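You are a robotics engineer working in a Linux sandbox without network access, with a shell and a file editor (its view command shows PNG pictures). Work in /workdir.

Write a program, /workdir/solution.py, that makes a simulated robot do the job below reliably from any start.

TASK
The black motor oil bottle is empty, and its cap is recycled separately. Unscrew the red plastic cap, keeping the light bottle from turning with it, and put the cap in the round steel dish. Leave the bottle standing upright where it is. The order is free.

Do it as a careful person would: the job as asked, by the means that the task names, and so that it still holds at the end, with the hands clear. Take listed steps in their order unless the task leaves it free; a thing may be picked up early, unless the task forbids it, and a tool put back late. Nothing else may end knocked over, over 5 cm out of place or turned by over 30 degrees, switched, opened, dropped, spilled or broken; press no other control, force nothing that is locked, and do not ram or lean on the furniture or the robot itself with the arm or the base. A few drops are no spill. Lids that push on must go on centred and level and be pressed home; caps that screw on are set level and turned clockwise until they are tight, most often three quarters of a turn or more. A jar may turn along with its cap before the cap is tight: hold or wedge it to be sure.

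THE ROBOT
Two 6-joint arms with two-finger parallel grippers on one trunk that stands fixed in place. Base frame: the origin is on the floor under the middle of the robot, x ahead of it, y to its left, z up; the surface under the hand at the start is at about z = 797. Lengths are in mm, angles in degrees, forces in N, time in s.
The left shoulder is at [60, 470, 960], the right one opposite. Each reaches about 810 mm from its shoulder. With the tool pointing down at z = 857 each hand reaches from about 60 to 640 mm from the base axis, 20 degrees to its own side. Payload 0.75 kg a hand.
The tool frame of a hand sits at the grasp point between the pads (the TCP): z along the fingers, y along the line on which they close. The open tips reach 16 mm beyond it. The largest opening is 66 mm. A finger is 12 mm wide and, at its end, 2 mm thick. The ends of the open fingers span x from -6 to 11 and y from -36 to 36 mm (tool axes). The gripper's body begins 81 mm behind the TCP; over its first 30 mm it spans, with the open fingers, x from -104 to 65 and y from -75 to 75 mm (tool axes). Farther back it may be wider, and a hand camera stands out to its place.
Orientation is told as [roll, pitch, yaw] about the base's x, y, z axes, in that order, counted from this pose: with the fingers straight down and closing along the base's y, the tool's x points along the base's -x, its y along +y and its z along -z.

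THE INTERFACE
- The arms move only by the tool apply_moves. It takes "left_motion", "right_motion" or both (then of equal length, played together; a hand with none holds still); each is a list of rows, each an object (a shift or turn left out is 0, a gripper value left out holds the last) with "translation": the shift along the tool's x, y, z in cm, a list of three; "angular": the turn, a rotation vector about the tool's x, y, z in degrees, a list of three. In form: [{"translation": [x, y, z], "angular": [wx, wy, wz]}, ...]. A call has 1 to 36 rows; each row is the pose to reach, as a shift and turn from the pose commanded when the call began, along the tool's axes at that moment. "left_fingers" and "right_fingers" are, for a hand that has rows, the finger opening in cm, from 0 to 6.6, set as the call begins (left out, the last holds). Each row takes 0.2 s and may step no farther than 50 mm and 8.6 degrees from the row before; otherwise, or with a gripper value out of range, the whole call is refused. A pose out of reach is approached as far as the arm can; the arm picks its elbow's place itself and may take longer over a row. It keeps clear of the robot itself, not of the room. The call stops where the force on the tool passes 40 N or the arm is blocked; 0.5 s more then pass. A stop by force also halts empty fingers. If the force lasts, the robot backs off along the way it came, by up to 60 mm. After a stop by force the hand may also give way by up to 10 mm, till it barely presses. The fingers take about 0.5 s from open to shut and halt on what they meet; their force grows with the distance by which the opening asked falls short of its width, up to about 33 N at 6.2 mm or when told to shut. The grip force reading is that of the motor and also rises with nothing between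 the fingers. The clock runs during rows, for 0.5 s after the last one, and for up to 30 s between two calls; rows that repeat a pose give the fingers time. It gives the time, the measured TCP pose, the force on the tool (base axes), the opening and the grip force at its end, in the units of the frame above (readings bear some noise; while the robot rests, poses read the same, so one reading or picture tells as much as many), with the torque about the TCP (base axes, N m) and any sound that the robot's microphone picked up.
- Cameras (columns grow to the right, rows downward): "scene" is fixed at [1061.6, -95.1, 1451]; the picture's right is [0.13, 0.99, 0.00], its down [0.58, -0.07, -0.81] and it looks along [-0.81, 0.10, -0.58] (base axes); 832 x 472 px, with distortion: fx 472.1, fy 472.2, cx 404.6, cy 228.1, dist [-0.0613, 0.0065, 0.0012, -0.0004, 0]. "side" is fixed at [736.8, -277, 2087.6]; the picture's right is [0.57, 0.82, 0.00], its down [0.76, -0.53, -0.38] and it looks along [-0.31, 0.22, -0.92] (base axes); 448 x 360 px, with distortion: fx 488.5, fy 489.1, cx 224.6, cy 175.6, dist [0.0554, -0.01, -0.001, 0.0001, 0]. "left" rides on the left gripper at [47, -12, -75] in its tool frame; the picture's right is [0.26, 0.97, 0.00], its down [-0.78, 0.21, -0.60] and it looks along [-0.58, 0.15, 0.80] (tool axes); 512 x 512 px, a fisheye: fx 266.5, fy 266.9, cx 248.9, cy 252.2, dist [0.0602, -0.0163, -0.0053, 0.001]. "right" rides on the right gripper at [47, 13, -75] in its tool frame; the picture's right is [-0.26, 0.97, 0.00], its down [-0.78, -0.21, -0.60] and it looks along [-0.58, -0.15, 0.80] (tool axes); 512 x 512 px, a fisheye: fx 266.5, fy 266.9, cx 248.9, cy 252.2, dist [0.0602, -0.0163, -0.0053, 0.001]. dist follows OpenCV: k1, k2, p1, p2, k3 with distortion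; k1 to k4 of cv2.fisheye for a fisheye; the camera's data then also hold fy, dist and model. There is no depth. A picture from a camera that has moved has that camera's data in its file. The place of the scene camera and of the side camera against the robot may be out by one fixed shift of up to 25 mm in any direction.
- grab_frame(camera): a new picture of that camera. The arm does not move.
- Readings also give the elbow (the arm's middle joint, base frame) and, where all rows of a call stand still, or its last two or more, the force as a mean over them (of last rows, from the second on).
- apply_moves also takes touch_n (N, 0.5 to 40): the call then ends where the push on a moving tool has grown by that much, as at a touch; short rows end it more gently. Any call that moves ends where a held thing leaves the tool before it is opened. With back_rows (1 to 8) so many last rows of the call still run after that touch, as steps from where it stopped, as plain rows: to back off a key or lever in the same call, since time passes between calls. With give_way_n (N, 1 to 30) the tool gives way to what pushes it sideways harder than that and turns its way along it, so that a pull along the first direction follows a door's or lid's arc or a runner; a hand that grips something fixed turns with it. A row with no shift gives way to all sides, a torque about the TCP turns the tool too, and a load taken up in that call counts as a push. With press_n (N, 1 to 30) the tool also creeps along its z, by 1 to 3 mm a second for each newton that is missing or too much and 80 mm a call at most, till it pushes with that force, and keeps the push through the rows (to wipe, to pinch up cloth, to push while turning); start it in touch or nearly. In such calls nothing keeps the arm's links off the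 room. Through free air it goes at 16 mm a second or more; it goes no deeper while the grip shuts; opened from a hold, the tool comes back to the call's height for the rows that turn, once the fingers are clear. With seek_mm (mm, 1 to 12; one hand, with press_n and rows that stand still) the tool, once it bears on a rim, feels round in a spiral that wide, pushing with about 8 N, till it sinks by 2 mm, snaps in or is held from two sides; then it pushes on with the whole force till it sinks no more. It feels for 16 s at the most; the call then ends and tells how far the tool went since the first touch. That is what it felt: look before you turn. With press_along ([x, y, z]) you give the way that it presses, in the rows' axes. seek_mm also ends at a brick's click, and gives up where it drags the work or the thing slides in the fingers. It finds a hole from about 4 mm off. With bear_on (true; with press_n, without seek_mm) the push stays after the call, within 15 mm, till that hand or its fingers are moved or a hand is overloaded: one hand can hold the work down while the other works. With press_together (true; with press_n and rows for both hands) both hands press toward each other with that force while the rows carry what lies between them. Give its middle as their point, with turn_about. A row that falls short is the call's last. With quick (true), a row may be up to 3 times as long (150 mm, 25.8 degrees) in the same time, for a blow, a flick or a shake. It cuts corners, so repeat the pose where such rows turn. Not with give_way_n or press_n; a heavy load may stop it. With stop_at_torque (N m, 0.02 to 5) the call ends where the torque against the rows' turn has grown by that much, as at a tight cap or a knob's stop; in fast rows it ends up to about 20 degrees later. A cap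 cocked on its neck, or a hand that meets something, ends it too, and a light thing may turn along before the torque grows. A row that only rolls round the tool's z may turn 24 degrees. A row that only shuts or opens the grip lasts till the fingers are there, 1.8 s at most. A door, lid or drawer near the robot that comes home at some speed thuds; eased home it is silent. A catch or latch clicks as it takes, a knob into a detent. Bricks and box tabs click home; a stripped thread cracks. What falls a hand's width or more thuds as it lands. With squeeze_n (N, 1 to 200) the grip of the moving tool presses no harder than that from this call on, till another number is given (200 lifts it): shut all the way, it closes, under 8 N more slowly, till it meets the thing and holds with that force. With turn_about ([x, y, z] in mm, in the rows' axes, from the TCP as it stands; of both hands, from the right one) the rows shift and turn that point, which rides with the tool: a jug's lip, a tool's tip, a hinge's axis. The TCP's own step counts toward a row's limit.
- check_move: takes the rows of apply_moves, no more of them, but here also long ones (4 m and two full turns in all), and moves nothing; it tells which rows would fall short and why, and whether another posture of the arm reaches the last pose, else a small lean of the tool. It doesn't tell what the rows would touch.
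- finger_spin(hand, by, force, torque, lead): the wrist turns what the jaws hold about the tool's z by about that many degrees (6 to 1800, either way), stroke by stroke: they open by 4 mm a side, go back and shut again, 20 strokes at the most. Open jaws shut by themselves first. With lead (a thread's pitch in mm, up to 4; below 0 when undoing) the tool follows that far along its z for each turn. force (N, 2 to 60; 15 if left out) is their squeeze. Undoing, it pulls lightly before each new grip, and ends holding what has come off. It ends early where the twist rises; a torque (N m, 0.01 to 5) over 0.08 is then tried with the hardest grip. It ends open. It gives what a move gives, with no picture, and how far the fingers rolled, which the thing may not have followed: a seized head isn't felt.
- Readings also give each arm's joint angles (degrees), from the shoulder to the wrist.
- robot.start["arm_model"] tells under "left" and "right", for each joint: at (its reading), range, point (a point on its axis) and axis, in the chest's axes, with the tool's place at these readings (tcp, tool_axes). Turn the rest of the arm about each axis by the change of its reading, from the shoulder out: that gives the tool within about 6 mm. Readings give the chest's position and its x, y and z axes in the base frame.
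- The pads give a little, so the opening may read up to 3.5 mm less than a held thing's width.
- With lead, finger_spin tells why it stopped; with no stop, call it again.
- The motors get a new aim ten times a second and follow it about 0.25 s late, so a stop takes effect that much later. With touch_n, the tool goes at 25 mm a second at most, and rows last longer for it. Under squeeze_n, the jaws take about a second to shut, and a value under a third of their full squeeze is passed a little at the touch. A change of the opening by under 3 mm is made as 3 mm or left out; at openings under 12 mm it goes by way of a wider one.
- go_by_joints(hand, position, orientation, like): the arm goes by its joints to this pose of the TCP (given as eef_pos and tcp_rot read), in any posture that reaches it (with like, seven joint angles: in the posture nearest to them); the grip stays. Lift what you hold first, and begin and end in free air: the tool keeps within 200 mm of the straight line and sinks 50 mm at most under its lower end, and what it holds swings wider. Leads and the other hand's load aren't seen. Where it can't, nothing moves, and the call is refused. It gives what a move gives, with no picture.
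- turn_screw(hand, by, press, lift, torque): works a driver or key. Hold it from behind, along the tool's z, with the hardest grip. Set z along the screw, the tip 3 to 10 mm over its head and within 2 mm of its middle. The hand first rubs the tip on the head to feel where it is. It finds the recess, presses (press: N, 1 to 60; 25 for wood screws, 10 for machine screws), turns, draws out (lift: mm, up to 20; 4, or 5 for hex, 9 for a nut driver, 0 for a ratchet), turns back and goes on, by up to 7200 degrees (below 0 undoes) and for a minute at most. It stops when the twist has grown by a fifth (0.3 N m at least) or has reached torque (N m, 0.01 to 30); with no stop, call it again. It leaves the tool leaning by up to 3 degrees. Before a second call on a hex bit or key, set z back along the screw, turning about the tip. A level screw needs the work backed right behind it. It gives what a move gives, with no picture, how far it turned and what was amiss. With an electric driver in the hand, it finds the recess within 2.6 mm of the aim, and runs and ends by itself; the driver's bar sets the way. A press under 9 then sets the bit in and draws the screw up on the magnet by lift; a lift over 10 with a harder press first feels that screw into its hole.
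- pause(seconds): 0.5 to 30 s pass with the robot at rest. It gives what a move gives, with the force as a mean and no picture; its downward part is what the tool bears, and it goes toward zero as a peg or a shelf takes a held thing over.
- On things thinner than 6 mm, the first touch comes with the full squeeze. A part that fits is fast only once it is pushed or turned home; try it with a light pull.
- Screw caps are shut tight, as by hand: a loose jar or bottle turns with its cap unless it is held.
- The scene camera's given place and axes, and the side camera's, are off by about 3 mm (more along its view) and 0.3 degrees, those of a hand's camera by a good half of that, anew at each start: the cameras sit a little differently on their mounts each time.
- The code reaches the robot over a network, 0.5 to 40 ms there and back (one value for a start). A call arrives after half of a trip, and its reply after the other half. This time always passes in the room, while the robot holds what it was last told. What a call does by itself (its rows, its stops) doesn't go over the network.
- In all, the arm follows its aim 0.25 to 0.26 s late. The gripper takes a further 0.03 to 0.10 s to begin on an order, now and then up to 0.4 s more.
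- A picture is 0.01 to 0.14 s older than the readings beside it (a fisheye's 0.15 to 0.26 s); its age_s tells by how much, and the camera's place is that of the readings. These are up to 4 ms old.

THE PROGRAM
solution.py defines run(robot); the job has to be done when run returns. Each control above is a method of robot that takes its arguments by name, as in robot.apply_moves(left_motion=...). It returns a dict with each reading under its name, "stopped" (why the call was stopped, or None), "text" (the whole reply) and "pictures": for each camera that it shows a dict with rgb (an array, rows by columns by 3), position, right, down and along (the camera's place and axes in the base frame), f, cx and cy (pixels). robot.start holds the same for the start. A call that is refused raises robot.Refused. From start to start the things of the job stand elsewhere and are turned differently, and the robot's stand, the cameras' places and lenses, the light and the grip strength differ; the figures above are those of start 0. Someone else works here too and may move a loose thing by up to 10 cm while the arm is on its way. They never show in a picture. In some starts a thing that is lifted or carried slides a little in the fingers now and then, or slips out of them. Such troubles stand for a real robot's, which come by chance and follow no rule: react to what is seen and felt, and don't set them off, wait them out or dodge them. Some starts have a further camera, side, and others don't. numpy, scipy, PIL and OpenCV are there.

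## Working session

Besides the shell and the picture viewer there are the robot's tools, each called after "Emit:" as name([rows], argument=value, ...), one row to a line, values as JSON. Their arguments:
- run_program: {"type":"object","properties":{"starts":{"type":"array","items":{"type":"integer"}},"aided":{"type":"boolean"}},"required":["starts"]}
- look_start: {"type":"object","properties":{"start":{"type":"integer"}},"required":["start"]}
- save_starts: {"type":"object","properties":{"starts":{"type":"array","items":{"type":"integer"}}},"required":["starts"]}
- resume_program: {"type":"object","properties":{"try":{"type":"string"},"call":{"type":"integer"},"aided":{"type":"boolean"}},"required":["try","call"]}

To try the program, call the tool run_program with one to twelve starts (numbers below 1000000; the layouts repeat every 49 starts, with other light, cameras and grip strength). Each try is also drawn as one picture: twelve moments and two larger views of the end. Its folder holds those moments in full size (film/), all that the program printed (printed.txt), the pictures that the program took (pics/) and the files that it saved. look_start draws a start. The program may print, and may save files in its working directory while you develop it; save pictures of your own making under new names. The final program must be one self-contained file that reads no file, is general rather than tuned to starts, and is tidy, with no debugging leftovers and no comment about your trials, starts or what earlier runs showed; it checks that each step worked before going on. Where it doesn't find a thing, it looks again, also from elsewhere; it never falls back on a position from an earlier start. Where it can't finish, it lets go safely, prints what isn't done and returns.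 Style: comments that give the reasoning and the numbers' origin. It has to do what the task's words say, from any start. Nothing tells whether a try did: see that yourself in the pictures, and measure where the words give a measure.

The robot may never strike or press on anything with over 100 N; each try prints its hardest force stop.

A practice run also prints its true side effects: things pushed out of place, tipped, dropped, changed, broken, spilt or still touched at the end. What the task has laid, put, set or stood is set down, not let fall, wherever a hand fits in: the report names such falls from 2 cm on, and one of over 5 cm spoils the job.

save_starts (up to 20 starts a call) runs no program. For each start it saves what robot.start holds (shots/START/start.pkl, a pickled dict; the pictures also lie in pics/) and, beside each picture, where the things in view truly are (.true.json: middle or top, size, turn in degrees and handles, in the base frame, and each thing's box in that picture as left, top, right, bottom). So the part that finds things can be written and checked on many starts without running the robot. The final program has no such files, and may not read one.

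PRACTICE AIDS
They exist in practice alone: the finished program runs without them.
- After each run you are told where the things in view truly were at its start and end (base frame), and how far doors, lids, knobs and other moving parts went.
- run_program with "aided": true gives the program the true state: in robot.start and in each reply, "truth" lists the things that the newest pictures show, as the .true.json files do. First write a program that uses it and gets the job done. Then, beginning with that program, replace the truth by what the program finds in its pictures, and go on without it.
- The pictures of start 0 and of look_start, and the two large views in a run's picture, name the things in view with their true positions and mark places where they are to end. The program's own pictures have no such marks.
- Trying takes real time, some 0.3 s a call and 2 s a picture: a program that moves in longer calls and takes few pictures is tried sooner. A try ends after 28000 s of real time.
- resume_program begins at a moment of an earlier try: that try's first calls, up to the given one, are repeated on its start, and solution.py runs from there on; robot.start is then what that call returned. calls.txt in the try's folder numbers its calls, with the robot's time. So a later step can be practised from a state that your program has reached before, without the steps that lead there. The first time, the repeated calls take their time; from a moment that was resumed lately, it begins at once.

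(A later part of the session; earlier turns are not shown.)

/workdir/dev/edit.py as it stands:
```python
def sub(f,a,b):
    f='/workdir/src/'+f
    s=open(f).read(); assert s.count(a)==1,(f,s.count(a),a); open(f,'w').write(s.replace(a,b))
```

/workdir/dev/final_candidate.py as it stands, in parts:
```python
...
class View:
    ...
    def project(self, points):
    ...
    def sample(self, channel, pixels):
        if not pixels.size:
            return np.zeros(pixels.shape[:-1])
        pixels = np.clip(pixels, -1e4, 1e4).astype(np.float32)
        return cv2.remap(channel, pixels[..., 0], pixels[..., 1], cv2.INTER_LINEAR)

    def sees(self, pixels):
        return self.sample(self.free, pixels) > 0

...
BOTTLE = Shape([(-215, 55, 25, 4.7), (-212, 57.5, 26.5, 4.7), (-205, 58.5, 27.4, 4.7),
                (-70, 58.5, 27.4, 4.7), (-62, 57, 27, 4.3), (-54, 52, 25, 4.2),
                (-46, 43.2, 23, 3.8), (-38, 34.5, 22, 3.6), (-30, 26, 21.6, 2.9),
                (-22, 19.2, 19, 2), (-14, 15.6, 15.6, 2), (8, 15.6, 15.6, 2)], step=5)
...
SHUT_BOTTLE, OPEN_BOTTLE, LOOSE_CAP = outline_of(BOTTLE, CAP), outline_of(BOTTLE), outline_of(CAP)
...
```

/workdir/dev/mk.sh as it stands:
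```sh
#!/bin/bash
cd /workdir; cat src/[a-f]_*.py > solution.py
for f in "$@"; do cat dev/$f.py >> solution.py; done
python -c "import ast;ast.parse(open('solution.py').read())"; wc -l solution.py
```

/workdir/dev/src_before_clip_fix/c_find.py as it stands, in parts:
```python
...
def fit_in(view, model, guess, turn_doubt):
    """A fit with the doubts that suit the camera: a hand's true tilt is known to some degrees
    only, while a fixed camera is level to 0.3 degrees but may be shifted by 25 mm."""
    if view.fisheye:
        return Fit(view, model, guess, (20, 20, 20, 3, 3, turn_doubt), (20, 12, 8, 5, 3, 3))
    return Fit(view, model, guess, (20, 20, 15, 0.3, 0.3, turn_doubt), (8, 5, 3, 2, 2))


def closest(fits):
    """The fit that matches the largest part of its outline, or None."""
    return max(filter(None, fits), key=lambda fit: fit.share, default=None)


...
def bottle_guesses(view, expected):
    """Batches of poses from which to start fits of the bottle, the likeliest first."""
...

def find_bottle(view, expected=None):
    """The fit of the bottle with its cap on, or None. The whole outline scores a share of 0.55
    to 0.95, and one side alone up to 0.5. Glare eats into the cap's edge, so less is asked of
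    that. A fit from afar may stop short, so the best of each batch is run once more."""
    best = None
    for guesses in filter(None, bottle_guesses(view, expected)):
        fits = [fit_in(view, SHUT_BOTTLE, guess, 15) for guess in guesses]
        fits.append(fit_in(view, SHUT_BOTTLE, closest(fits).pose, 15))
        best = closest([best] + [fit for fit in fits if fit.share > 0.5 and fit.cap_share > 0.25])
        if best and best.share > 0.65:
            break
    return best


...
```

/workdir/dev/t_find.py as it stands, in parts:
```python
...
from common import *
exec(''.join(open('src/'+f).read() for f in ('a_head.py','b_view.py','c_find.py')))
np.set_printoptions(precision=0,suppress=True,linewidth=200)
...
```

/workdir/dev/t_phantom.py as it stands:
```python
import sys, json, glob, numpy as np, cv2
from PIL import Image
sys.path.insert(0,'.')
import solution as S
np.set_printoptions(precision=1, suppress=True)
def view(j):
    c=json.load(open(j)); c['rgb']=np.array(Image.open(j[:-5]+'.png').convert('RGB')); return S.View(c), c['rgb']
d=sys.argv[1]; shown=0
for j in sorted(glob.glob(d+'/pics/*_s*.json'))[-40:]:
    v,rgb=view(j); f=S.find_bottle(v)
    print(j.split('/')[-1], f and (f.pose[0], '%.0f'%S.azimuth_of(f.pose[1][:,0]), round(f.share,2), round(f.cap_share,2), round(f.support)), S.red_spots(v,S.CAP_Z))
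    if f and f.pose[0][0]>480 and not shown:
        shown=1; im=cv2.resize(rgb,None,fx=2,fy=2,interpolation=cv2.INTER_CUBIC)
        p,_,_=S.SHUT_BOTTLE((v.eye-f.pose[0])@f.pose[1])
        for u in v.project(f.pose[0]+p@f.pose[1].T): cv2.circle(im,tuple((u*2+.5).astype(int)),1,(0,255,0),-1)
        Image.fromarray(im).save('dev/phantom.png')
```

```bash
cd /workdir && cat src/d_arm.py src/e_plan.py
```

```text
# ----------------------------------------------------------------------------------------
# One arm
# ----------------------------------------------------------------------------------------

# Link lengths and the upper arm's crank angle, worked out from robot.start["arm_model"].
UPPER_ARM, FOREARM, HAND, CRANK = 305.9, 300.0, 199.7, 11.31
# The joints' ranges less 5 degrees. The elbow (third) is kept bent: under about 30 degrees
# the joints' friction alone reads as 40 N at the tool and stops the arm.
JOINT_LOW = np.array([-170, -99, 36, -170, -100, -170])
JOINT_HIGH = np.array([170, 65, 173, 170, 121, 170])
OPEN = 66.0
AJAR = 54.0  # lets go of the cap by 8 mm a side, and stays clear of the dish's wall

# Balls (x, y, z, radius) that cover the hand, from the sizes given for it and its pictures.
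# A finger's y counts outwards from its pad.
FINGER_BALLS = np.array([(0, 2, 9, 7), (1, 4, -10, 10), (0, 11, -35, 16), (0, 22, -62, 22)], float)
BODY_BALLS = np.array([(0, -52, -98, 26), (0, 52, -98, 26), (0, 0, -100, 32), (-42, 0, -110, 32),
                       (-76, 0, -102, 36), (44, 0, -92, 25), (0, 0, -150, 42)], float)
FINGER_COUNT = 2 * len(FINGER_BALLS)
LINK_RADIUS = 45.0


class Arm:
    """Kinematics and moves of one arm. Joint vectors hold the six joints that move; the
    third of the seven readings is always zero."""

    def __init__(self, robot, side, readings):
        self.robot, self.side, self.readings = robot, side, readings
        self.sign = -1.0 if side == "left" else 1.0  # the left arm's twisting joints count back
        self.shoulder = np.array([60.0, -470.0 * self.sign, 960.0])
        self.play = np.zeros(6)  # which way each joint last rubbed, from -1 to 1
        self.goal = self.pose  # where the last move was to end
        self.sent = self.tool(self.joints + self.lead(self.joints))  # the command in force

    @property
    def pose(self):
        angles = self.readings[f"{self.side}_tcp_rot"]
        return (np.array(self.readings[f"{self.side}_eef_pos"], float),
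                Rotation.from_euler("xyz", angles, degrees=True).as_matrix() @ TOOL_DOWN)

    @property
    def joints(self):
        return np.delete(np.array(self.readings[f"{self.side}_joint angles"], float), 2)

    @property
    def opening(self):
        return self.readings[f"{self.side}_gripper_width"]

    def chain(self, joints):
        """Elbow, wrist and the tool's rotation."""
        q = np.moveaxis(joints, -1, 0)
        swing = about(2, self.sign * q[0])
        forearm = swing @ about(1, q[1] + q[2])
        elbow = self.shoulder + UPPER_ARM * (swing @ about(1, q[1] + CRANK))[..., 2]
        hand = about(2, self.sign * q[3]) @ about(1, q[4]) @ about(2, self.sign * q[5])
        return elbow, elbow + FOREARM * forearm[..., 2], forearm @ hand

    def tool(self, joints):
        _, wrist, rotation = self.chain(joints)
        return wrist + HAND * rotation[..., 2], rotation

    def solve(self, pose, bend):
        """The joints for a pose, with the wrist bent this way (1 or -1). A pose out of reach
        gives a straight elbow, which is outside the limits."""
        def angle(cosine):
            return np.degrees(np.arccos(np.clip(cosine, -1, 1)))

        wrist = pose[0] - HAND * pose[1][..., 2] - self.shoulder
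        a, b, d = UPPER_ARM, FOREARM, length(wrist)
        upper = angle(wrist[..., 2] / d) - angle((a * a + d * d - b * b) / (2 * a * d))
        fore = upper + 180 - angle((a * a + b * b - d * d) / (2 * a * b))
        swing = azimuth_of(wrist)
        rest = about(1, -fore) @ about(2, -swing) @ pose[1]
        return np.stack([self.sign * swing, upper - CRANK, fore - upper + CRANK,
                         self.sign * azimuth_of(bend * rest[..., 2]), bend * angle(rest[..., 2, 2]),
                         self.sign * azimuth_of(bend * rest[..., 2, :] * (-1, 1, 0))], axis=-1)

    def balls(self, joints, opening):
        """Middles and radii of balls that cover fingers (these come first), hand and links."""
        elbow, wrist, rotation = self.chain(joints)
        finger = FINGER_BALLS + (0, opening / 2, 0, 0)
        hand = np.concatenate([finger, finger * (1, -1, 1, 1), BODY_BALLS])
        middles = wrist[..., None, :] + (hand[:, :3] + HAND * UP) @ np.swapaxes(rotation, -1, -2)
        links = [elbow + part * (wrist - elbow) for part in np.linspace(0, 1, 6)]
        return (np.concatenate([middles, np.stack(links, axis=-2)], axis=-2),
                np.append(hand[:, 3], [LINK_RADIUS] * len(links)))

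    def lead(self, joints):
        """How far the command has to lie beyond these joints for the soft arm to rest at
        them: its sag under its own weight plus its friction, both fitted to the readings of
        free moves. `load` is the weight's lever about the shoulder, 1 at about 400 mm."""
        upper, fore = np.sin(np.radians([joints[1] + CRANK, joints[1] + joints[2]]))
        hand = self.tool(joints)[1][:, 2] @ heading(self.sign * joints[0])
        load = (UPPER_ARM * upper + 210 * fore + 60 * hand) / 400
        sag = np.array([0, -1.47 * load, -0.4 * fore, 0, -0.05, 0])
        return sag + self.play * (0.12, 0.38 + 0.75 * abs(load), 0.36, 0.15, 0.2, 0.13)

    def command_for(self, start, end):
        """The command that takes the joints from `start` to `end`. Friction has turned round
        once a joint has moved by some tenths of a degree."""
        self.play = np.clip(self.play + (end - start) / 0.2, -1, 1)
        return self.tool(end + self.lead(end))

    def call(self, control, **arguments):
        try:
            reply = getattr(self.robot, control)(**arguments)
        except self.robot.Refused as refusal:
            raise Trouble(f"a move of the {self.side} arm was refused: {refusal}") from None
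        self.readings.update(reply)
        return reply["stopped"]

    def settle(self, stopped, touching):
        """Rows count from a command that the readings do not tell. In free air, and after a
        stop, it follows from where the arm rests; that also takes up what `lead` missed."""
        joints = self.joints
        if stopped:
            self.play, self.goal = np.zeros(6), self.pose
            self.sent = self.tool(joints + self.lead(joints))
        elif not touching and abs(joints[4]) > 5:
            sent = self.solve(self.sent, np.sign(joints[4]))
            trust = np.array([0.7, 0.7, 0.7, 0.4, 0.4, 0.4])  # the wrist's friction scatters more
            self.sent = self.tool(sent + trust * wrap(joints + self.lead(joints) - sent))

    def follow(self, poses, touching=False):
        """Goes through these poses, one to a row; gives why the call stopped, or None."""
        joints, rows = self.joints, []
        position, rotation = self.sent
        for pose in poses:
            start, joints = joints, self.solve(pose, np.sign(joints[4]) or 1.0)
            command = self.command_for(start, joints)
            rows.append({"translation": ((command[0] - position) @ rotation / 10).tolist(),
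                         "angular": turn_of(rotation.T @ command[1]).tolist()})
        stopped = self.call("apply_moves", **{f"{self.side}_motion": rows + rows[-1:]})
        self.goal, self.sent = poses[-1], command
        self.settle(stopped, touching)
        return stopped

    def line(self, pose, step=12.0, touching=False):
        """A straight move of `step` mm, and 4 degrees at most, to a row."""
        steps = max(length(pose[0] - self.goal[0]) / step, angle_between(pose, self.goal) / 4)
        parts = np.linspace(0, 1, min(int(steps) + 2, 35))[1:]
        return self.follow([between(self.goal, pose, part) for part in parts], touching)

    def reach(self, pose, step=12.0):
        """A straight move through free air that has to arrive. Friction leaves the arm a few
        millimetres off, so it gets a second go; 10 mm off means that something is in the way."""
        stopped = self.line(pose, step)
        if not stopped and length(self.pose[0] - pose[0]) > 2.5:
            stopped = self.line(pose, step)
        self.check_arrival(stopped, 10)

    def jump(self, joints):
        """A move by the joints through free air that has to arrive."""
        position, rotation = self.command_for(self.joints, joints)
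        angles = Rotation.from_matrix(rotation @ TOOL_DOWN).as_euler("xyz", degrees=True)
        stopped = self.call("go_by_joints", hand=self.side, position=position.tolist(),
                            orientation=angles.tolist(), like=np.insert(joints, 2, 0).tolist())
        self.goal, self.sent = self.tool(joints), (position, rotation)
        self.settle(stopped, False)
        self.check_arrival(stopped, 25)

    def check_arrival(self, stopped, tolerance):
        short = length(self.pose[0] - self.goal[0])
        if stopped or short > tolerance:
            self.settle(True, False)
            why = stopped or f"{short:.0f} mm short"
            raise Trouble(f"the {self.side} arm did not arrive ({why})")

    def fingers(self, opening):
        """Opens or shuts, which takes five rows. 30 N holds against the twist of a cap that
        was shut by hand."""
        self.call("apply_moves", squeeze_n=30,
                  **{f"{self.side}_fingers": opening / 10,
                     f"{self.side}_motion": [{"translation": [0, 0, 0]}] * 5})

    def view(self):
        """The hand's picture is up to 0.26 s older than the readings, so the arm rests first."""
        self.call("pause", seconds=0.5)
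        view = View(self.robot.grab_frame(camera=self.side)["pictures"][self.side])
        hide_hand(view, self.pose, self.opening)
        return view


# ----------------------------------------------------------------------------------------
# Grips, and planning round the things
# ----------------------------------------------------------------------------------------

def column(value):
    return np.asarray(value, float)[..., None]


def excess(value):
    return np.maximum(value, 0)


def first(items):
    """The first of the items, if there is any, to loop over."""
    return itertools.islice(items, 1)


def bottle_grip(place, azimuth, lean, below, back=0.0):
    """The tool's pose on the bottle whose cap is at `place`, `back` mm before it gets there.
    The pads lie on the flat faces, 28 mm short of the axis and `below` the cap."""
    rotation = aim(azimuth, lean)
    return (place - column(below) * UP - 28 * heading(azimuth) - column(back) * rotation[..., 2],
            rotation)


def cap_grip(place, azimuth, lean, back=0.0):
    """The same for the cap. The TCP stays a little high and short, so that the fingertips
    end about level with the cap's lower edge."""
    rotation = aim(azimuth, lean)
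    return place + 2 * UP - (2 + column(back)) * rotation[..., 2], rotation


def tip_depth(lean):
    """How far the fingertips (16 mm beyond the TCP, 11 mm to its side) lie under the TCP."""
    return 16 * np.cos(np.radians(lean)) + 11 * np.sin(np.radians(lean))


def table_grip(foot, azimuth, lean):
    """The pose on a cap that rests at `foot`: the last 16 mm of the pads take it, with the
    fingertips 2 mm clear of the table."""
    reach = 8 * np.sin(np.radians(lean)) * heading(azimuth)
    return foot + (tip_depth(lean) + 2) * UP - reach, aim(azimuth, lean)


def descent(azimuth):
    """The way back up from the table, per mm of height. It leans back by 20 degrees, which
    keeps the landing place in the camera's sight."""
    return UP - 0.36 * heading(azimuth)


def look_at(target, azimuth, lean, distance):
    """A pose whose camera, 47 mm beside the tool's axis, has `target` clear of the fingers."""
    rotation = aim(azimuth, lean)
    return target - column(distance) * rotation[..., 2] - 47 * rotation[..., 0], rotation


def combinations(*choices):
    """All combinations of the choices, as one column for each."""
    return np.array(list(itertools.product(*choices)), float).T[..., None]


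# Gaps to keep from [table, robot's stand, bottle, dish, other arm]; ANY allows a touch. The
# tools that lie about are up to 45 mm tall, and the hand is up to 15 mm from where it reads.
# The light bottle tips at a touch, so a travelling hand gives it a wide berth.
ANY = -1000
TRAVEL_GAPS = np.array([70, 25, 45, 30, 30])
GAPS_TO_HOLD = [ANY, 15, ANY, 12, 20], [30, 15, ANY, 12, 20]  # for the fingers, for the rest
GAPS_TO_TURN = [ANY, 15, ANY, 12, 18], [45, 15, 10, 12, 18]
GAPS_AT_TABLE = [ANY, 15, 25, 2, 25], [8, 15, 25, 2, 25]
GAPS_TO_LOOK = [70, 25, 15, 30, 30], [70, 25, 15, 30, 30]

# Each hand before its own shoulder, pointing down, 110 mm over the cap's height.
PARKED = np.array([15.0, -25.0, 100.0, 0.0, 100.0, 0.0])
STAND_OFF = 72.0  # open fingers end 20 mm short of the bottle here
CAP_LIFT = 40.0  # the cap is 22 mm deep
CAP_RETREAT = 45.0  # along the fingers after the lift: cap and neck are 36 mm in radius together
BEST_LEAN = 40.0  # of a hand on the cap: it reaches far, and still fits into the dish
LANDING = np.array([115.0, 60.0, 30.0, 0.0])  # heights by which a hand comes down to the table

Plan = namedtuple("Plan", "cost holder hold hold_joints shift capper stroke stroke_joints")


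class Room:
    """What is known of the things' places, and ways for the arms that keep clear of them.

    Choices are weighed by costs, counted in degrees off the best grip. On that scale a handover
    costs 70, and moving the bottle 120 and more."""

    def __init__(self, arms):
        self.arms = arms
        self.bottle = None  # (middle of the shut cap, azimuth of the long side)
        self.doubt = 0.0  # how far the bottle may be from there
        self.dish = None  # middle of its floor
        self.views = []  # of the fixed cameras, with the arms parked
        self.setbacks = 0

    def other(self, arm):
        return self.arms[arm is self.arms[0]]

    def ranked(self, options):
        """Options by their cost, which comes first in each. After a setback the order is
        loosened, so that the next try does not go the very same way."""
        costs = np.array([option[0] for option in options])
        chance = np.random.default_rng(self.setbacks).random(len(costs))
        costs += min(10 * self.setbacks, 40) * chance
        return [options[i] for i in np.argsort(costs)]

    def gaps(self, arm, joints, opening, shift=0.0, other=None):
        """The gaps from each of the arm's balls to the five obstacles, with the bottle moved
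        by `shift` and the other arm at the joints `other` if these are given."""
        middles, radii = arm.balls(joints, opening)
        z = middles[..., 2]
        # The stand's top plate and the arm's own foot, measured in the scene pictures.
        stand = np.minimum(box_distance(middles, (-100, 0, 745), (250, 605, 100)),
                           box_distance(middles, arm.shoulder - 50 * UP, (55, 55, 85)))
        if self.bottle is None:
            bottle = z - (CAP_Z + CAP_HALF_HEIGHT)
        else:
            local = (middles - self.bottle[0] - shift) @ about(2, self.bottle[1])
            # Boxes round its body, shoulder and cap: half length, half width and top.
            steps = (58.5, 27.5, -56), (46, 24, -40), (30, 22, -24), (20, 20, 11)
            bottle = np.min([box_distance(local, (0, 0, top - 115), (a, b, 115))
                             for a, b, top in steps], axis=0) - self.doubt
        dish = np.full(z.shape, np.inf)
        if self.dish is not None:
            dish = np.hypot(length(middles[..., :2] - self.dish[:2]) - DISH_RADIUS,
                            excess(z - DISH_FLOOR_Z - DISH_DEPTH))
        second = self.other(arm)
        others, other_radii = second.balls(second.joints if other is None else other, OPEN)
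        apart = (length(middles[..., None, :] - others) - other_radii).min(axis=-1)
        return np.stack([z - TABLE_Z, stand, bottle, dish, apart], axis=-1) - radii[:, None]

    def ways(self, arm, paths, costs, needs, opening=OPEN, **situation):
        """Of these paths (poses in an array of paths by moments), those that the arm can
        follow with the gaps `needs`, best first, as (cost, index, joints along the path)."""
        found = []
        for bend in (1.0, -1.0):
            joints = arm.solve(paths, bend)
            inside = np.minimum(joints - JOINT_LOW, JOINT_HIGH - joints).min(axis=1)
            # A straight wrist would have to whirl, and a stretched arm feels and places badly.
            straightest = np.abs(joints[..., 4]).min(axis=1)
            whirl = np.abs(np.diff(joints, axis=1)).max(axis=(1, 2), initial=0)
            cost = (np.ravel(costs) + 0.25 * excess(58 - joints[..., 2].min(axis=1)) ** 2
                    + 2 * excess(25 - straightest) + 2 * excess(10 - inside).sum(axis=1)
                    + 0.05 * np.abs(joints[:, 0] - arm.joints).sum(axis=1))
            possible = (inside.min(axis=1) > 0) & (straightest > 10) & (whirl < 45)
            found += [(cost[i], i, joints[i]) for i in np.flatnonzero(possible)]
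        for cost, index, joints in self.ranked(found):
            gaps = self.gaps(arm, joints, opening, **situation)
            fingers, rest = np.split(gaps, [FINGER_COUNT], axis=1)
            if (fingers > needs[0]).all() and (rest > needs[1]).all():
                yield cost, index, joints

    def route(self, arm, goal):
        """The shortest clear run of straight joint moves to `goal`, found among detours with
        the arm swung, raised and folded. Near its ends, which may lie close to something, the
        gaps need only grow by a quarter of the way gone."""
        start = arm.joints
        detours = np.zeros((125, 6))
        detours[:, :3] = list(itertools.product((0, -12, 12, -30, 30), (0, -8, -18, -32, -50),
                                                (0, -15, 15, -35, 35)))
        middle = (start + goal) / 2
        bases = (middle, middle), (start, goal), (start, start), (goal, goal)
        corners = np.array([[start, early + detour, late + detour, goal]
                            for detour in detours for early, late in bases])
        inner = corners[:, 1:3]
        corners = corners[((inner > JOINT_LOW - 3) & (inner < JOINT_HIGH + 3)).all(axis=(1, 2))]
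        joints = np.concatenate([np.linspace(corners[:, i], corners[:, i + 1], 24, axis=1)
                                 for i in range(3)], axis=1)
        tips = arm.tool(joints)[0]
        gone = np.cumsum(length(np.diff(tips, axis=1, prepend=tips[:, :1])), axis=1)
        for i in np.argsort(gone[:, -1], kind="stable"):
            gaps = self.gaps(arm, joints[i], arm.opening).min(axis=1)
            near_ends = np.minimum(gaps[0] + column(gone[i]) / 4,
                                   gaps[-1] + column(gone[i, -1] - gone[i]) / 4)
            if (gaps > np.minimum(TRAVEL_GAPS, near_ends) - 4).all():
                return corners[i]
        raise Trouble(f"there is no clear way for the {arm.side} arm")

    def travel(self, arm, goal, watch=None):
        """Follows a route in pieces short enough that the robot adds no detour of its own.
        `watch`, if given, is called before every 40 mm."""
        corners = self.route(arm, goal)
        turns = np.diff(corners, axis=0)
        if np.allclose(turns[0], turns[2]) and not turns[1].any():
            corners = corners[[0, 3]]
        for start, end in zip(corners, corners[1:]):
            pieces = np.max(np.abs(end - start) / (45, 45, 45, 90, 60, 90))
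            if watch:
                pieces = max(pieces, length(arm.tool(end)[0] - arm.tool(start)[0]) / 40)
            for joints in np.linspace(start, end, int(np.ceil(pieces - 0.02)) + 1)[1:]:
                if watch:
                    watch()
                arm.jump(joints)

    def park(self, arm):
        if np.abs(arm.joints - PARKED).max() > 3:
            self.travel(arm, PARKED)

    def bare(self, places):
        """Which of these places a fixed camera has shown as bare table."""
        places = places * (1, 1, 0) + TABLE_Z * UP
        shown = [shows_table(view, places, self.dish) for view in self.views]
        return np.any(shown, axis=0) & (length(places - self.dish) > DISH_RADIUS + 10)

    def holds(self, arm, shift):
        """Ways to take the bottle from either narrow side and carry it by `shift`. Half way up
        the hand clears the dish; held lower and flatter, the other hand can pass over it."""
        place, yaw = self.bottle
        azimuth, lean, below = combinations((yaw, yaw + 180), (75, 62, 87), (104, 118))
        back, carried = np.array([(STAND_OFF, STAND_OFF / 2, 0, 0, 0), (0, 0, 0, 0.5, 1)])
        paths = bottle_grip(place + column(carried) * shift, azimuth + 0 * back, lean, below, back)
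        costs = np.abs(lean - 75) + 0.7 * (below - 104)
        for cost, i, joints in self.ways(arm, paths, costs, GAPS_TO_HOLD, other=PARKED):
            yield cost, (azimuth[i, 0], lean[i, 0], below[i, 0]), joints

    def strokes(self, arm, shift, holder_joints):
        """Ways to come in at a stroke's end, swing to its start and back, lift the cap and
        draw it back. Long strokes save regrips."""
        place = self.bottle[0] + shift
        middles = azimuth_of(place - arm.shoulder) + np.arange(-75, 76, 15)
        middle, sweep, lean = combinations(middles, (75, 55, 40), (BEST_LEAN, 30, 48, 56, 66))
        part = np.array([0.5, 0.5, 0.25, 0, -0.25, -0.5, -0.25, 0, 0.25, 0.5, 0.5, 0.5])
        back, up = np.zeros((2, len(part)))
        back[0], up[-2:], back[-1] = STAND_OFF, CAP_LIFT, CAP_RETREAT
        paths = cap_grip(place + column(up) * UP, middle + part * sweep, lean, back)
        costs = 0.8 * np.abs(lean - BEST_LEAN) + 0.5 * (75 - sweep)
        ways = self.ways(arm, paths, costs, GAPS_TO_TURN, shift=shift, other=holder_joints)
        for cost, i, joints in ways:
            yield cost, (middle[i, 0] + sweep[i, 0] * np.array([-0.5, 0.5]), lean[i, 0]), joints

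    def landings(self, arm, places, costs, lean_held, square_to=None, **situation):
        """Ways to come down on one of `places` (the cap's middle) from a look at it. A cap set
        down less than 25 degrees off the lean at which it was taken rocks flat by itself. One
        that lies on its side is taken along or across its axis, `square_to`."""
        index, turned, lean = combinations(range(len(places)), (0, -20, 20, -40, 40),
                                           np.arange(10, 71, 6))
        place, costs = places[index.astype(int)], costs[index.astype(int)]
        azimuth = azimuth_of(place - arm.shoulder) + turned
        paths = cap_grip(place + column(LANDING) * descent(azimuth), azimuth + 0 * LANDING, lean)
        tilt = np.abs(lean - lean_held)
        costs = costs + 0.1 * np.abs(turned) + 0.5 * tilt + 3 * excess(tilt - 20)
        if square_to is not None:
            costs = costs + 2 * np.abs(wrap(azimuth - square_to, 90))
        for cost, i, joints in self.ways(arm, paths, costs, GAPS_AT_TABLE, AJAR, **situation):
            yield cost, (place[i, 0], azimuth[i, 0], lean[i, 0]), joints

    def dish_landings(self, arm, lean_held, **situation):
        """A far dish is reached on its near side, where its rim may stop the slanted hand a few
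        millimetres above the floor."""
        nearer, higher = combinations((0, 10, 20, 30), (0, 5, 10, 15))
        places = (self.dish + (CAP_HALF_HEIGHT + higher) * UP
                  - nearer * heading(azimuth_of(self.dish - arm.shoulder)))
        costs = np.ravel(0.5 * nearer + 5 * higher)
        return self.landings(arm, places, costs, lean_held, **situation)

    def dish_costs(self, arm, lean_held):
        """What it costs for this hand to put the cap in the dish, and to hand it over for that."""
        own, other = (next(self.dish_landings(hand, lean, other=PARKED), [np.inf])[0]
                      for hand, lean in ((arm, lean_held), (self.other(arm), BEST_LEAN)))
        return own, other + 70

    def handover_landings(self, arm, lean_held):
        """Bare table, 70 mm round, on which the other hand will reach the cap with ease: some
        630 mm from a shoulder at most, and with room for a hand beside the bottle."""
        x, y = combinations(np.arange(250, 650, 25), np.arange(-300, 301, 25))
        places = np.hstack([x, y, 0 * x + TABLE_Z + CAP_HALF_HEIGHT])
        ring = heading(np.arange(0, 360, 20))
        disc = np.concatenate([radius * ring for radius in (15, 35, 55, 70)])
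        bare = self.bare(places[:, None] + disc).mean(axis=1)
        costs = 600 * (1 - bare) + 0.5 * (excess(length(places - self.other(arm).shoulder) - 620)
                                          + excess(length(places - arm.shoulder) - 640)
                                          + excess(190 - length((places - self.bottle[0])[:, :2])))
        best = [i for i in np.argsort(costs)[:25] if bare[i] > 0.9]
        return self.landings(arm, places[best], costs[best], lean_held) if best else iter(())

    def shifts(self, capper):
        """Short ways over bare table that bring the bottle nearer to the capper, with costs."""
        place, yaw = self.bottle
        x, y = combinations(np.linspace(-70, 70, 9), np.linspace(-40, 40, 5))
        foot = np.hstack([x, y, 0 * x]) @ about(2, yaw).T
        for distance, turned in itertools.product(np.arange(20, 181, 20), (0, -25, 25, -50, 50)):
            shift = distance * heading(azimuth_of(capper.shoulder - place) + turned)
            swept = np.concatenate([foot + part * shift for part in (0.5, 1)])
            # The table under the bottle and in its shade cannot be judged, and is free anyway.
            new = box_distance(swept @ about(2, yaw), 0, (85, 55, 1)) > 0
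            bare = self.bare(place + swept[new]).mean() if new.any() else 1.0
            if bare > 0.6:
                yield 120 + 0.4 * distance + 200 * (1 - bare), shift

    def plan(self):
        """Who holds the bottle and who turns the cap. Best is that the hand that reaches the
        dish turns it; next, that the cap is handed over by way of the table; only where the
        arms cannot both reach the bottle, or only at full stretch (a cost over 170), is it
        drawn nearer, and put back afterwards."""
        plans = []
        for shifting in (False, True):
            for capper in self.arms:
                holder = self.other(capper)
                delivery = min(*self.dish_costs(capper, BEST_LEAN), 500)
                for extra, shift in self.shifts(capper) if shifting else [(0, np.zeros(3))]:
                    for hold_cost, hold, joints in self.holds(holder, shift):
                        for cost, stroke, way in first(self.strokes(capper, shift, joints[-1])):
                            plans.append(Plan(delivery + extra + hold_cost + cost, holder, hold,
                                              joints[0], shift, capper, stroke, way[0]))
            if any(shifting or plan.cost < 170 for plan in plans):
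                return self.ranked(plans)[0]
        return None
```

```bash
cd /workdir && sed -n 1,330p src/f_job.py
```

```text
# ----------------------------------------------------------------------------------------
# The job
# ----------------------------------------------------------------------------------------

class Sighting(namedtuple("Sighting", "place yaw skew")):
    """A thing as one hand finds it. The hand truly points some degrees off its reading;
    `skew` turns the read direction into the true one. It shows in how far an upright thing
    seems to lean, and holds for the present posture only."""

    @classmethod
    def of(cls, fit, arm):
        tcp, (place, rotation) = arm.pose[0], fit.pose
        skew = turn(np.degrees(np.cross(rotation[:, 2], UP)))
        return cls(tcp + skew @ (place - tcp), azimuth_of(skew @ rotation[:, 0]), skew)

    def seeming(self, arm):
        """The pose in which the thing should show to this hand's camera."""
        tcp = arm.pose[0]
        return tcp + (self.place - tcp) @ self.skew, self.skew.T @ about(2, self.yaw)

    def as_read(self, pose):
        """What the readings have to be for the hand to be truly in this pose."""
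        return pose[0], self.skew.T @ pose[1]


# A free cap in a hand: the arm, its lean at the grip, and the cap's pose in the tool's frame.
Carried = namedtuple("Carried", "arm lean held")
# Postures from which the hand's camera overlooks the table, well above the bottle.
LOOKOUTS = [np.array([swing, 0.0, 70.0, 0.0, 95.0, 0.0]) for swing in (58, 30, 78)]
ON_BOTTLE, ON_TABLE, IN_DISH = "on the bottle", "on the table", "in the dish"


class Job:
    def __init__(self, robot):
        self.robot = robot
        readings = dict(robot.start)
        self.arms = [Arm(robot, side, readings) for side in ("left", "right")]
        self.room = Room(self.arms)
        self.cameras = [name for name in ("scene", "side") if name in robot.start["pictures"]]
        self.hold = None  # (arm, where it took the bottle, its sighting) while the bottle is held
        self.carried = None  # while the free cap is held
        self.ways_out = {}  # for a hand that is in among the things: a place to back out to
        self.cap_was_off = False
        self.loose_cap = None
        self.dish_in_sight = False
        self.bottle_stands = True

    # -- Looking -------------------------------------------------------------------------

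    def fixed_views(self):
        return [View(self.robot.grab_frame(camera=name)["pictures"][name]) for name in self.cameras]

    def glance(self, views):
        """Notes the things that these views show; gives where the cap is, or None."""
        dishes = [find_dish(view) for view in views]
        if surest(dishes):
            self.room.dish = at_height(surest(dishes).pose[0], DISH_FLOOR_Z)
            self.dish_in_sight = True
        if self.carried:
            return None
        bottle = surest(map(find_bottle, views))
        if bottle:
            self.room.bottle = at_height(bottle.pose[0], CAP_Z), azimuth_of(bottle.pose[1][:, 0])
            self.room.doubt = 25.0  # the fixed cameras' shift
            return ON_BOTTLE
        if not self.cap_was_off:
            return None
        # Dish and cap are compared within one view, so that the camera's error drops out.
        for view, dish in zip(views, dishes):
            spots = red_spots(view, dish.pose[0][2] + CAP_HALF_HEIGHT) if dish else []
            if any(length((spot - dish.pose[0])[:2]) < FLOOR_RADIUS for spot in spots):
                return IN_DISH
        self.loose_cap = closest(map(find_loose_cap, views))
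        return ON_TABLE if self.loose_cap else None

    def look_round(self):
        """Finds the dish and, unless it is in a hand, the cap: first with the fixed cameras,
        then also with each hand's camera from several places."""
        self.dish_in_sight = False
        self.room.views = self.fixed_views()
        found = self.glance(self.room.views)
        for posture, arm in itertools.product(LOOKOUTS, reversed(self.arms)):
            if self.dish_in_sight and (found or self.carried):
                break
            if not (self.carried and arm is self.carried.arm):
                self.room.travel(arm, posture)
                found = self.glance(self.fixed_views() + [arm.view()]) or found
                self.room.park(arm)
        if not (self.dish_in_sight and (found or self.carried)):
            raise Trouble(f"the {'cap' if self.dish_in_sight else 'dish'} is not to be seen")
        return found

    def sight_bottle(self, arm, expected):
        """Looks at the shut bottle with this hand. A hand's readings are off by up to 25 mm from
        one posture to another; what goes well beyond that means that the bottle was moved."""
        fit = find_bottle(arm.view(), expected.seeming(arm))
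        if fit is None:
            raise Trouble(f"the {arm.side} hand does not see the bottle")
        seen = Sighting.of(fit, arm)
        seen = seen._replace(yaw=expected.yaw + wrap(seen.yaw - expected.yaw, 180))
        if not self.hold:
            self.room.bottle, self.room.doubt = (at_height(seen.place, CAP_Z), seen.yaw), 0.0
        if length(seen.place - expected.place) > (60 if self.hold else 45):
            raise Trouble("the bottle is not where it was")
        return seen

    def check_unmoved(self):
        """A red spot that is gone may only be hidden by the hand. If a new one shows near by
        as well, the bottle has been moved, perhaps into the hand's way."""
        def missing(spots, others):
            return [spot for spot in spots if length(spot - self.room.bottle[0]) < 140
                    and all(length(spot - other) > 25 for other in others)]

        for views in zip(self.room.views, self.fixed_views()):
            before, now = (red_spots(view, CAP_Z) for view in views)
            if missing(before, now) and missing(now, before):
                raise Trouble("the bottle has been moved")

    # -- Holding the bottle --------------------------------------------------------------

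    def survey(self, arm, azimuth):
        """A close look, with the whole hand above the cap's height in case the bottle has been
        moved, and from about the side on which the hand will then come down."""
        place, yaw = self.room.bottle
        turned, lean = combinations(np.arange(-180, 180, 20), (50, 38, 26))
        paths = look_at(place - 97 * UP, azimuth + turned, lean, 122 / np.cos(np.radians(lean)))
        costs = 0.5 * np.abs(turned) + (50 - lean)
        ways = self.room.ways(arm, paths, costs, GAPS_TO_LOOK)
        for _, _, joints in itertools.islice(ways, 0, 9, 4):  # three that are not too much alike
            self.room.travel(arm, joints[0])
            try:
                return self.sight_bottle(arm, Sighting(place, yaw, np.eye(3)))
            except Trouble as trouble:
                print(f"Looking again: {trouble}.")
                if self.room.bottle[0] is not place:  # it was seen, but elsewhere
                    break
        raise Trouble("the bottle has to be found anew")

    def choose_plan(self):
        """Plans from the fixed cameras, then again after a close look by the hand that is to
        hold, since what the arms can reach turns on a centimetre or two."""
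        plan, surveyor = self.room.plan(), None
        for _ in range(2):
            nearest = min(self.arms, key=lambda arm: length(self.room.bottle[0] - arm.shoulder))
            arm = plan.holder if plan else nearest
            if arm is surveyor:
                break
            if surveyor:
                self.room.park(surveyor)
            towards = azimuth_of(self.room.bottle[0] - arm.shoulder)
            self.survey(arm, plan.hold[0] if plan else towards)
            plan, surveyor = self.room.plan(), arm
        if plan is None:
            raise Trouble("the arms cannot both reach the bottle as it stands")
        self.room.park(plan.capper)
        return plan

    def take_bottle(self, plan):
        """Grips the bottle across its thin side, so that it cannot turn with the cap."""
        arm, (azimuth, lean, below) = plan.holder, plan.hold
        self.room.travel(arm, plan.hold_joints, self.check_unmoved)
        self.ways_out[arm] = arm.goal[0]
        seen = Sighting(self.room.bottle[0], azimuth, np.eye(3))

        def grip(back):
            return seen.as_read(bottle_grip(seen.place, seen.yaw, lean, below, back))

        # The fingers have 5 mm to spare on either side. They are lined up 40 mm before the
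        # grip, at the bottle's rounded edge, and only then go in.
        for _ in range(5):
            seen = self.sight_bottle(arm, seen)
            if abs(seen.yaw - azimuth) > 15:
                raise Trouble("the bottle has been turned")
            self.ways_out[arm] = grip(STAND_OFF)[0]
            off = (grip(40)[0] - arm.pose[0]) @ arm.pose[1]
            if abs(off[1]) < 2 and length(off) < 6 and angle_between(grip(0), arm.pose) < 3:
                break
            if abs(off[1]) > 7:
                arm.reach(grip(STAND_OFF))
            else:
                arm.reach(grip(40), 8)
        else:
            raise Trouble("the fingers do not line up with the bottle")
        arm.reach(grip(0), 6)
        self.hold = arm, arm.goal, seen
        arm.fingers(0)
        self.check_hold()
        if plan.shift.any():
            self.move_bottle(arm.goal[0] + plan.shift)
            self.check_hold()

    def check_hold(self):
        """The pads read 54 mm on the flat faces; more means that the bottle is askew in them."""
        opening = self.hold[0].opening
        if not 50 < opening < 59:
            raise Trouble(f"the bottle is not held squarely (opening {opening:.0f} mm)")

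    def move_bottle(self, position):
        """Carries the held bottle, just clear of the table, till the TCP is at `position`."""
        arm, (taken_at, rotation), seen = self.hold
        for target, step in ((arm.goal[0] + 8 * UP, 3), (position + 8 * UP, 7), (position, 2)):
            arm.check_arrival(arm.line((target, rotation), step, touching=True), 12)
        self.room.bottle = at_height(seen.place + position - taken_at, CAP_Z), seen.yaw

    def release_bottle(self):
        """Leaves the bottle where it was taken, and looks whether it stands there."""
        arm, (position, rotation), seen = self.hold
        try:
            if length(arm.goal[0] - position) > 10 and 45 < arm.opening < 64:
                self.move_bottle(position)
            # The pulls on the cap may have left it hanging a little, so it is seated first.
            arm.line((arm.goal[0] - 2 * UP, rotation), 2, touching=True)
        finally:
            self.hold = None
            arm.fingers(OPEN)
            self.ways_out[arm] += arm.goal[0] - position
        self.back_out(arm)
        expected = seen._replace(place=at_height(self.room.bottle[0], seen.place[2]))
        fit = fit_in(arm.view(), OPEN_BOTTLE, expected.seeming(arm), 5)
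        self.bottle_stands = fit.share > 0.4

    # -- Unscrewing ----------------------------------------------------------------------

    def unscrew(self, plan):
        """Turns the cap stroke by stroke, with a look before each grip, and lifts it off."""
        arm, ((begin, last), lean) = plan.capper, plan.stroke
        self.room.travel(arm, plan.stroke_joints)
        self.ways_out[arm] = arm.goal[0]
        end = self.sight_bottle(arm, Sighting(*self.room.bottle, np.eye(3)))
        arm.reach(end.as_read(cap_grip(end.place, last, lean, 30)))
        end = self.sight_bottle(arm, end)
        arm.reach(end.as_read(cap_grip(end.place, last, lean)), 8)
        self.ways_out[arm] = arm.goal[0] + CAP_LIFT * UP

        def arc():
            """Anticlockwise from above, 5 degrees to a row. The hand's error changes along
            the way, so it is blended between the sightings at the two ends."""
            poses = []
            for part in np.linspace(0, 1, int((last - begin) / 5) + 1):
                azimuth = begin + part * (last - begin)
                ends = (seen.as_read(cap_grip(seen.place, azimuth, lean)) for seen in (start, end))
                poses.append(between(*ends, part))
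            return poses

        start = None
        for _ in range(int(1440 / (last - begin))):  # no cap's thread is longer than four turns
            end = self.sight_bottle(arm, end)
            start = start or end
            arm.check_arrival(arm.follow(arc()[::-1]), 10)
            start = self.sight_bottle(arm, start)
            arm.reach(arc()[0])
            arm.fingers(0)
            if not self.has_cap(arm):
                raise Trouble(f"the fingers missed the cap (opening {arm.opening:.0f} mm)")
            stopped = arm.follow(arc()[1:], touching=True)
            # A free cap would fall from opened fingers, so the pull comes before all else.
            if self.comes_off(arm, plan.holder):
                held = seen_from(cap_grip(np.zeros(3), 0, lean), (np.zeros(3), np.eye(3)))
                self.carried, self.cap_was_off = Carried(arm, lean, held), True
                self.back_out(arm)
                # A move by the joints strays from its line, so it must not begin over the neck.
                arm.reach(end.as_read(cap_grip(end.place + CAP_LIFT * UP, last, lean, CAP_RETREAT)))
                return
            arm.fingers(OPEN)
            self.check_hold()
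            if stopped:
                raise Trouble(f"a stroke was stopped ({stopped})")
        raise Trouble("the cap turns but does not come off")

    @staticmethod
    def has_cap(arm):
        """The pads read 38 mm across the cap, and 21 mm from face to face."""
        return 17 < arm.opening < 46

    def comes_off(self, arm, holder):
        """A light pull; the arms give about 1 mm to a newton. While the thread holds, both hands
        rise alike, but for up to 8 mm of play. A free cap lets them part by most of the pull."""
        position, rotation = arm.goal
        apart = arm.pose[0][2] - holder.pose[0][2]
        for pull, least in ((13, 5), (24, 15)):
            arm.line((position + pull * UP, rotation), 4, touching=True)
            if arm.pose[0][2] - holder.pose[0][2] - apart < least:
                arm.line((position, rotation), 6, touching=True)
                return False
        self.check_hold()
        return True

    # -- Carrying the cap ----------------------------------------------------------------

    def pick_up(self):
        """Takes the cap from the table, with the hand that has the easier way on to the dish."""
        lying = self.loose_cap.pose
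        on_side = abs(lying[1][2, 2]) < 0.7
        half_height = CAP_RADIUS if on_side else CAP_HALF_HEIGHT
        square_to = azimuth_of(lying[1][:, 2]) if on_side else None
        place = at_height(lying[0], TABLE_Z + half_height)
        ways = [(cost + min(*self.room.dish_costs(arm, grip[2]), 500), arm, grip, joints)
                for arm in self.arms for cost, grip, joints
                in first(self.room.landings(arm, place[None], np.zeros(1), BEST_LEAN, square_to))]
        if not ways:
            raise Trouble("the cap lies where no hand can take it")
        _, arm, (_, azimuth, lean), joints = min(ways, key=lambda way: way[0])
        self.room.travel(arm, joints[0])
        self.ways_out[arm] = arm.goal[0]
        for height in (55, 20, 0):
            fit = find_loose_cap(arm.view(), lying)
            if fit is None or length(fit.pose[0] - lying[0]) > 45:
                raise Trouble("the cap is not where it lay")
            lying = fit.pose
            seen = Sighting(lying[0], 0, np.eye(3)) if on_side else Sighting.of(fit, arm)
            # The table's height as this hand reads it; the cap may also lie on the mat or a tool.
            level = np.clip(seen.place[2] - half_height, TABLE_Z - 15, TABLE_Z + 25)
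            foot = at_height(seen.place, level)
            pose = seen.as_read(table_grip(foot + height * descent(azimuth), azimuth, lean))
            arm.check_arrival(arm.line(pose, 8 if height else 3, touching=not height), 10)
        # Fingers that bear on the table do not shut, so a lag is given back first.
        lag = arm.pose[0][2] - pose[0][2]
        if lag > 2:
            arm.line((pose[0] + lag * UP, pose[1]), touching=True)
        arm.fingers(0)
        if not self.has_cap(arm):
            raise Trouble("the fingers missed the cap")
        self.carried = Carried(arm, lean, seen_from(arm.pose, lying))
        self.back_out(arm)

    def check_cap(self):
        if not self.has_cap(self.carried.arm):
            raise Trouble("the cap has slipped out of the fingers")
```

```bash
cd /workdir && sed -n 331,800p src/f_job.py
```

```text
    def hover(self, landings):
        """Brings the cap over the best of these landings; gives that, and the hand's view."""
        arm, lean_held, held = self.carried
        self.check_cap()
        way = next(landings(arm, lean_held), None)
        if way is None and self.hold:
            holder = self.hold[0]
            self.release_bottle()
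            self.room.park(holder)
            return self.hover(landings)
        if way is None:
            raise Trouble("there is no clear way to set the cap down")
        self.room.travel(arm, way[2][0])
        view = arm.view()
        self.check_cap()
        self.carried = Carried(arm, lean_held, find_held_cap(view, arm.pose, held))
        return way[1], view

    def deliver(self):
        """Sets the held cap in the dish, or else on the table for the other hand."""
        arm = self.carried.arm
        own, handed_over = self.room.dish_costs(arm, self.carried.lean)
        if min(own, handed_over) == np.inf:
            raise Trouble("no hand reaches into the dish")
        if handed_over < own:
            return self.set_down(*self.hover(self.room.handover_landings)[0])
        # The landing is planned anew until the dish is found about where the plan had it.
        for tolerance in (8, 12, 16, 20):
            (place, azimuth, lean), view = self.hover(self.room.dish_landings)
            fit = find_dish(view, self.room.dish)
            if fit:
                seen = Sighting.of(fit, arm).place
            elif fit := surest(map(find_dish, self.fixed_views())):
                seen = at_height(fit.pose[0], DISH_FLOOR_Z)  # coarser, but there are 40 mm to spare
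            else:
                raise Trouble("the dish is not to be seen")
            change = seen - self.room.dish
            self.room.dish = at_height(seen, DISH_FLOOR_Z)
            if length(change[:2]) < tolerance:
                return self.set_down(place + np.clip(change, -20, 20), azimuth, lean)
        raise Trouble("the dish does not stay in one place")

    def set_down(self, place, azimuth, lean):
        """Lowers the cap on `place`, 3 mm at a time, till the soft arm lags behind its command.
        That tells the touch better than the force does, which the joints' friction swamps."""
        arm, _, held = self.carried
        rotation, way_up = aim(azimuth, lean), descent(azimuth)
        offset, level = rotation @ held[0], min(abs((rotation @ held[1])[2, 2]), 1)
        cap_depth = CAP_HALF_HEIGHT * level + CAP_RADIUS * np.sqrt(1 - level**2) - offset[2]
        depth = max(cap_depth, tip_depth(lean))  # cap or fingertips, whichever touch first
        position = at_height(place - offset, place[2] - CAP_HALF_HEIGHT + depth)
        self.ways_out[arm] = position + LANDING[0] * way_up
        arm.reach((position + 22 * way_up, rotation))
        for height in range(6, -16, -3):
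            stopped = arm.line((position + height * UP, rotation), 4, touching=True)
            if height == 6:
                free_lag = min(arm.pose[0][2] - arm.goal[0][2], 2)
            if stopped or arm.pose[0][2] - arm.goal[0][2] - free_lag > 2.5:
                break
        self.check_cap()
        if arm.pose[0][2] > position[2] + 15:
            raise Trouble("the hand met something on its way down")
        self.carried = None
        arm.fingers(AJAR)
        self.back_out(arm)

    # -- The whole -----------------------------------------------------------------------

    def back_out(self, arm):
        if arm in self.ways_out:
            arm.check_arrival(arm.line((self.ways_out.pop(arm), arm.goal[1]), 8), 15)

    def withdraw(self):
        """Lets go of all but the free cap and parks both hands, the holding one last."""
        for arm in sorted(self.arms, key=lambda arm: bool(self.hold) and arm is self.hold[0]):
            if self.hold and arm is self.hold[0]:
                self.release_bottle()
            if self.carried and arm is self.carried.arm:
                arm.fingers(0)
                if not self.has_cap(arm):
                    self.carried = None
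            elif arm.opening < 50:
                arm.fingers(OPEN)
            self.back_out(arm)
            self.room.park(arm)
            if arm.opening < OPEN - 3 and not (self.carried and arm is self.carried.arm):
                arm.fingers(OPEN)

    def round_of_work(self):
        """From parked arms and a fresh look to the cap's next resting place. True when done."""
        self.withdraw()
        where = self.look_round()
        if where == IN_DISH:
            return True
        if not self.carried and where == ON_BOTTLE:
            plan = self.choose_plan()
            self.take_bottle(plan)
            self.unscrew(plan)
        elif not self.carried:
            self.pick_up()
        self.deliver()
        return False

    def give_up(self):
        """Sets a cap that is still held on the bare table, and takes the hands away."""
        try:
            if self.carried:
                self.set_down(*self.hover(self.room.handover_landings)[0])
            self.withdraw()
        except Trouble as trouble:
            print(f"The hands could not be taken clear: {trouble}.")


def run(robot):
    job = Job(robot)
    # Two rounds do it, three with a handover; the rest are for things moved or slipped.
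    for _ in range(10):
        try:
            if job.round_of_work():
                print("The cap lies in the dish." if job.bottle_stands else
                      "The cap lies in the dish, but the bottle was not seen in its place.")
                return
        except Trouble as trouble:
            print(f"Starting afresh: {trouble}.")
            job.room.setbacks += 1
            job.glance(job.fixed_views())  # the way back has to clear a bottle that was moved
    job.give_up()
    print("Not done: the cap is " + ("off the bottle but not in the dish." if job.cap_was_off
                                     else "still on the bottle."))
```

```bash
cd /workdir && cp -r src dev/src_before_phantom_fix && python - <<'E'
exec(open('dev/edit.py').read())
sub('c_find.py','''def find_bottle(view, expected=None):
    """The fit of the bottle with its cap on, or None. The whole outline scores a share of 0.55
    to 0.95, and one side alone up to 0.5. Glare eats into the cap's edge, so less is asked of
    that. A fit from afar may stop short, so the best of each batch is run once more."""
    best = None
    for guesses in filter(None, bottle_guesses(view, expected)):
        fits = [fit_in(view, SHUT_BOTTLE, guess, 15) for guess in guesses]
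        fits.append(fit_in(view, SHUT_BOTTLE, closest(fits).pose, 15))
        best = closest([best] + [fit for fit in fits if fit.share > 0.5 and fit.cap_share > 0.25])
''','''def is_bottle(view, fit):
    """The whole outline scores a share of 0.55 to 0.95, and one side alone up to 0.5. From near
    by, glare eats into the cap's edge, so less is asked of a hand's picture. Edges alone could
    also be those of the dish with the cap in it, so the body has to be black as well: its
    darkest quarter has up to 0.35 of the table's brightness, and steel has 0.6 or more."""
    share, cap_share = (0.5, 0.25) if view.fisheye else (0.55, 0.8)
    if fit.share <= share or fit.cap_share <= cap_share:
        return False
    place, rotation = fit.pose
    facing = np.sum((BOTTLE.points - (view.eye - place) @ rotation) * BOTTLE.normals, axis=-1) < 0
    body = BOTTLE.points[facing & (BOTTLE.points[..., 2] < -20)]
    pixels = view.project(place + body[None] @ rotation.T)
    grey = view.sample(view.grey, pixels)[view.sees(pixels)]
    return grey.size > 0 and np.percentile(grey, 25) < 0.48 * np.percentile(view.grey, 80)


def find_bottle(view, expected=None):
    """The fit of the bottle with its cap on, or None. A fit from afar may stop short, so the
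    best of each batch is run once more."""
    best = None
    for guesses in filter(None, bottle_guesses(view, expected)):
        fits = [fit_in(view, SHUT_BOTTLE, guess, 15) for guess in guesses]
        fits.append(fit_in(view, SHUT_BOTTLE, closest(fits).pose, 15))
        best = closest([best] + [fit for fit in fits if is_bottle(view, fit)])
''')
E
dev/mk.sh; python dev/t_phantom.py runs/034_start84863 | tail -30; ls runs | wc -l; ls runs/*/views.pkl | wc -l
```

```text
1476 solution.py
176_scene.json None [array([ 777.4,  -43.5, 1012. ])]
177_side.json None [array([ 635.3,  -68.1, 1012. ])]
180_scene.json None [array([ 777.4,  -43.5, 1012. ])]
181_side.json None [array([ 635.5,  -68.3, 1012. ])]
190_scene.json None [array([ 777.3,  -43.4, 1012. ])]
191_side.json None [array([ 635.4,  -68.2, 1012. ])]
196_scene.json None [array([ 777.4,  -43.5, 1012. ])]
197_side.json None [array([ 635.6,  -68.3, 1012. ])]
205_scene.json None [array([ 777.4,  -43.5, 1012. ])]
206_side.json None [array([ 635.3,  -68.1, 1012. ])]
209_scene.json None [array([ 777.4,  -43.5, 1012. ])]
210_side.json None [array([ 635.3,  -68.1, 1012. ])]
214_scene.json None [array([ 777.4,  -43.5, 1012. ])]
215_side.json None [array([ 635.3,  -68.1, 1012. ])]
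217_scene.json None [array([ 777.4,  -43.5, 1012. ])]
218_side.json None [array([ 635.5,  -68.3, 1012. ])]
222_scene.json None [array([ 777.4,  -43.5, 1012. ])]
223_side.json None [array([ 635.3,  -68.1, 1012. ])]
225_scene.json None [array([ 777.4,  -43.5, 1012. ])]
226_side.json None [array([ 635.5,  -68.3, 1012. ])]
234_scene.json None [array([ 777.4,  -43.5, 1012. ])]
235_side.json None [array([ 635.4,  -68.2, 1012. ])]
240_scene.json None [array([ 777.4,  -43.5, 1012. ])]
241_side.json None [array([ 635.6,  -68.3, 1012. ])]
245_scene.json None [array([ 777.4,  -43.5, 1012. ])]
246_side.json None [array([ 635.3,  -68.1, 1012. ])]
248_scene.json None [array([ 777.4,  -43.5, 1012. ])]
249_side.json None [array([ 635.3,  -68.1, 1012. ])]
256_scene.json None [array([ 777.4,  -43.5, 1012. ])]
257_side.json None [array([ 635.3,  -68.1, 1012. ])]
195
93
```

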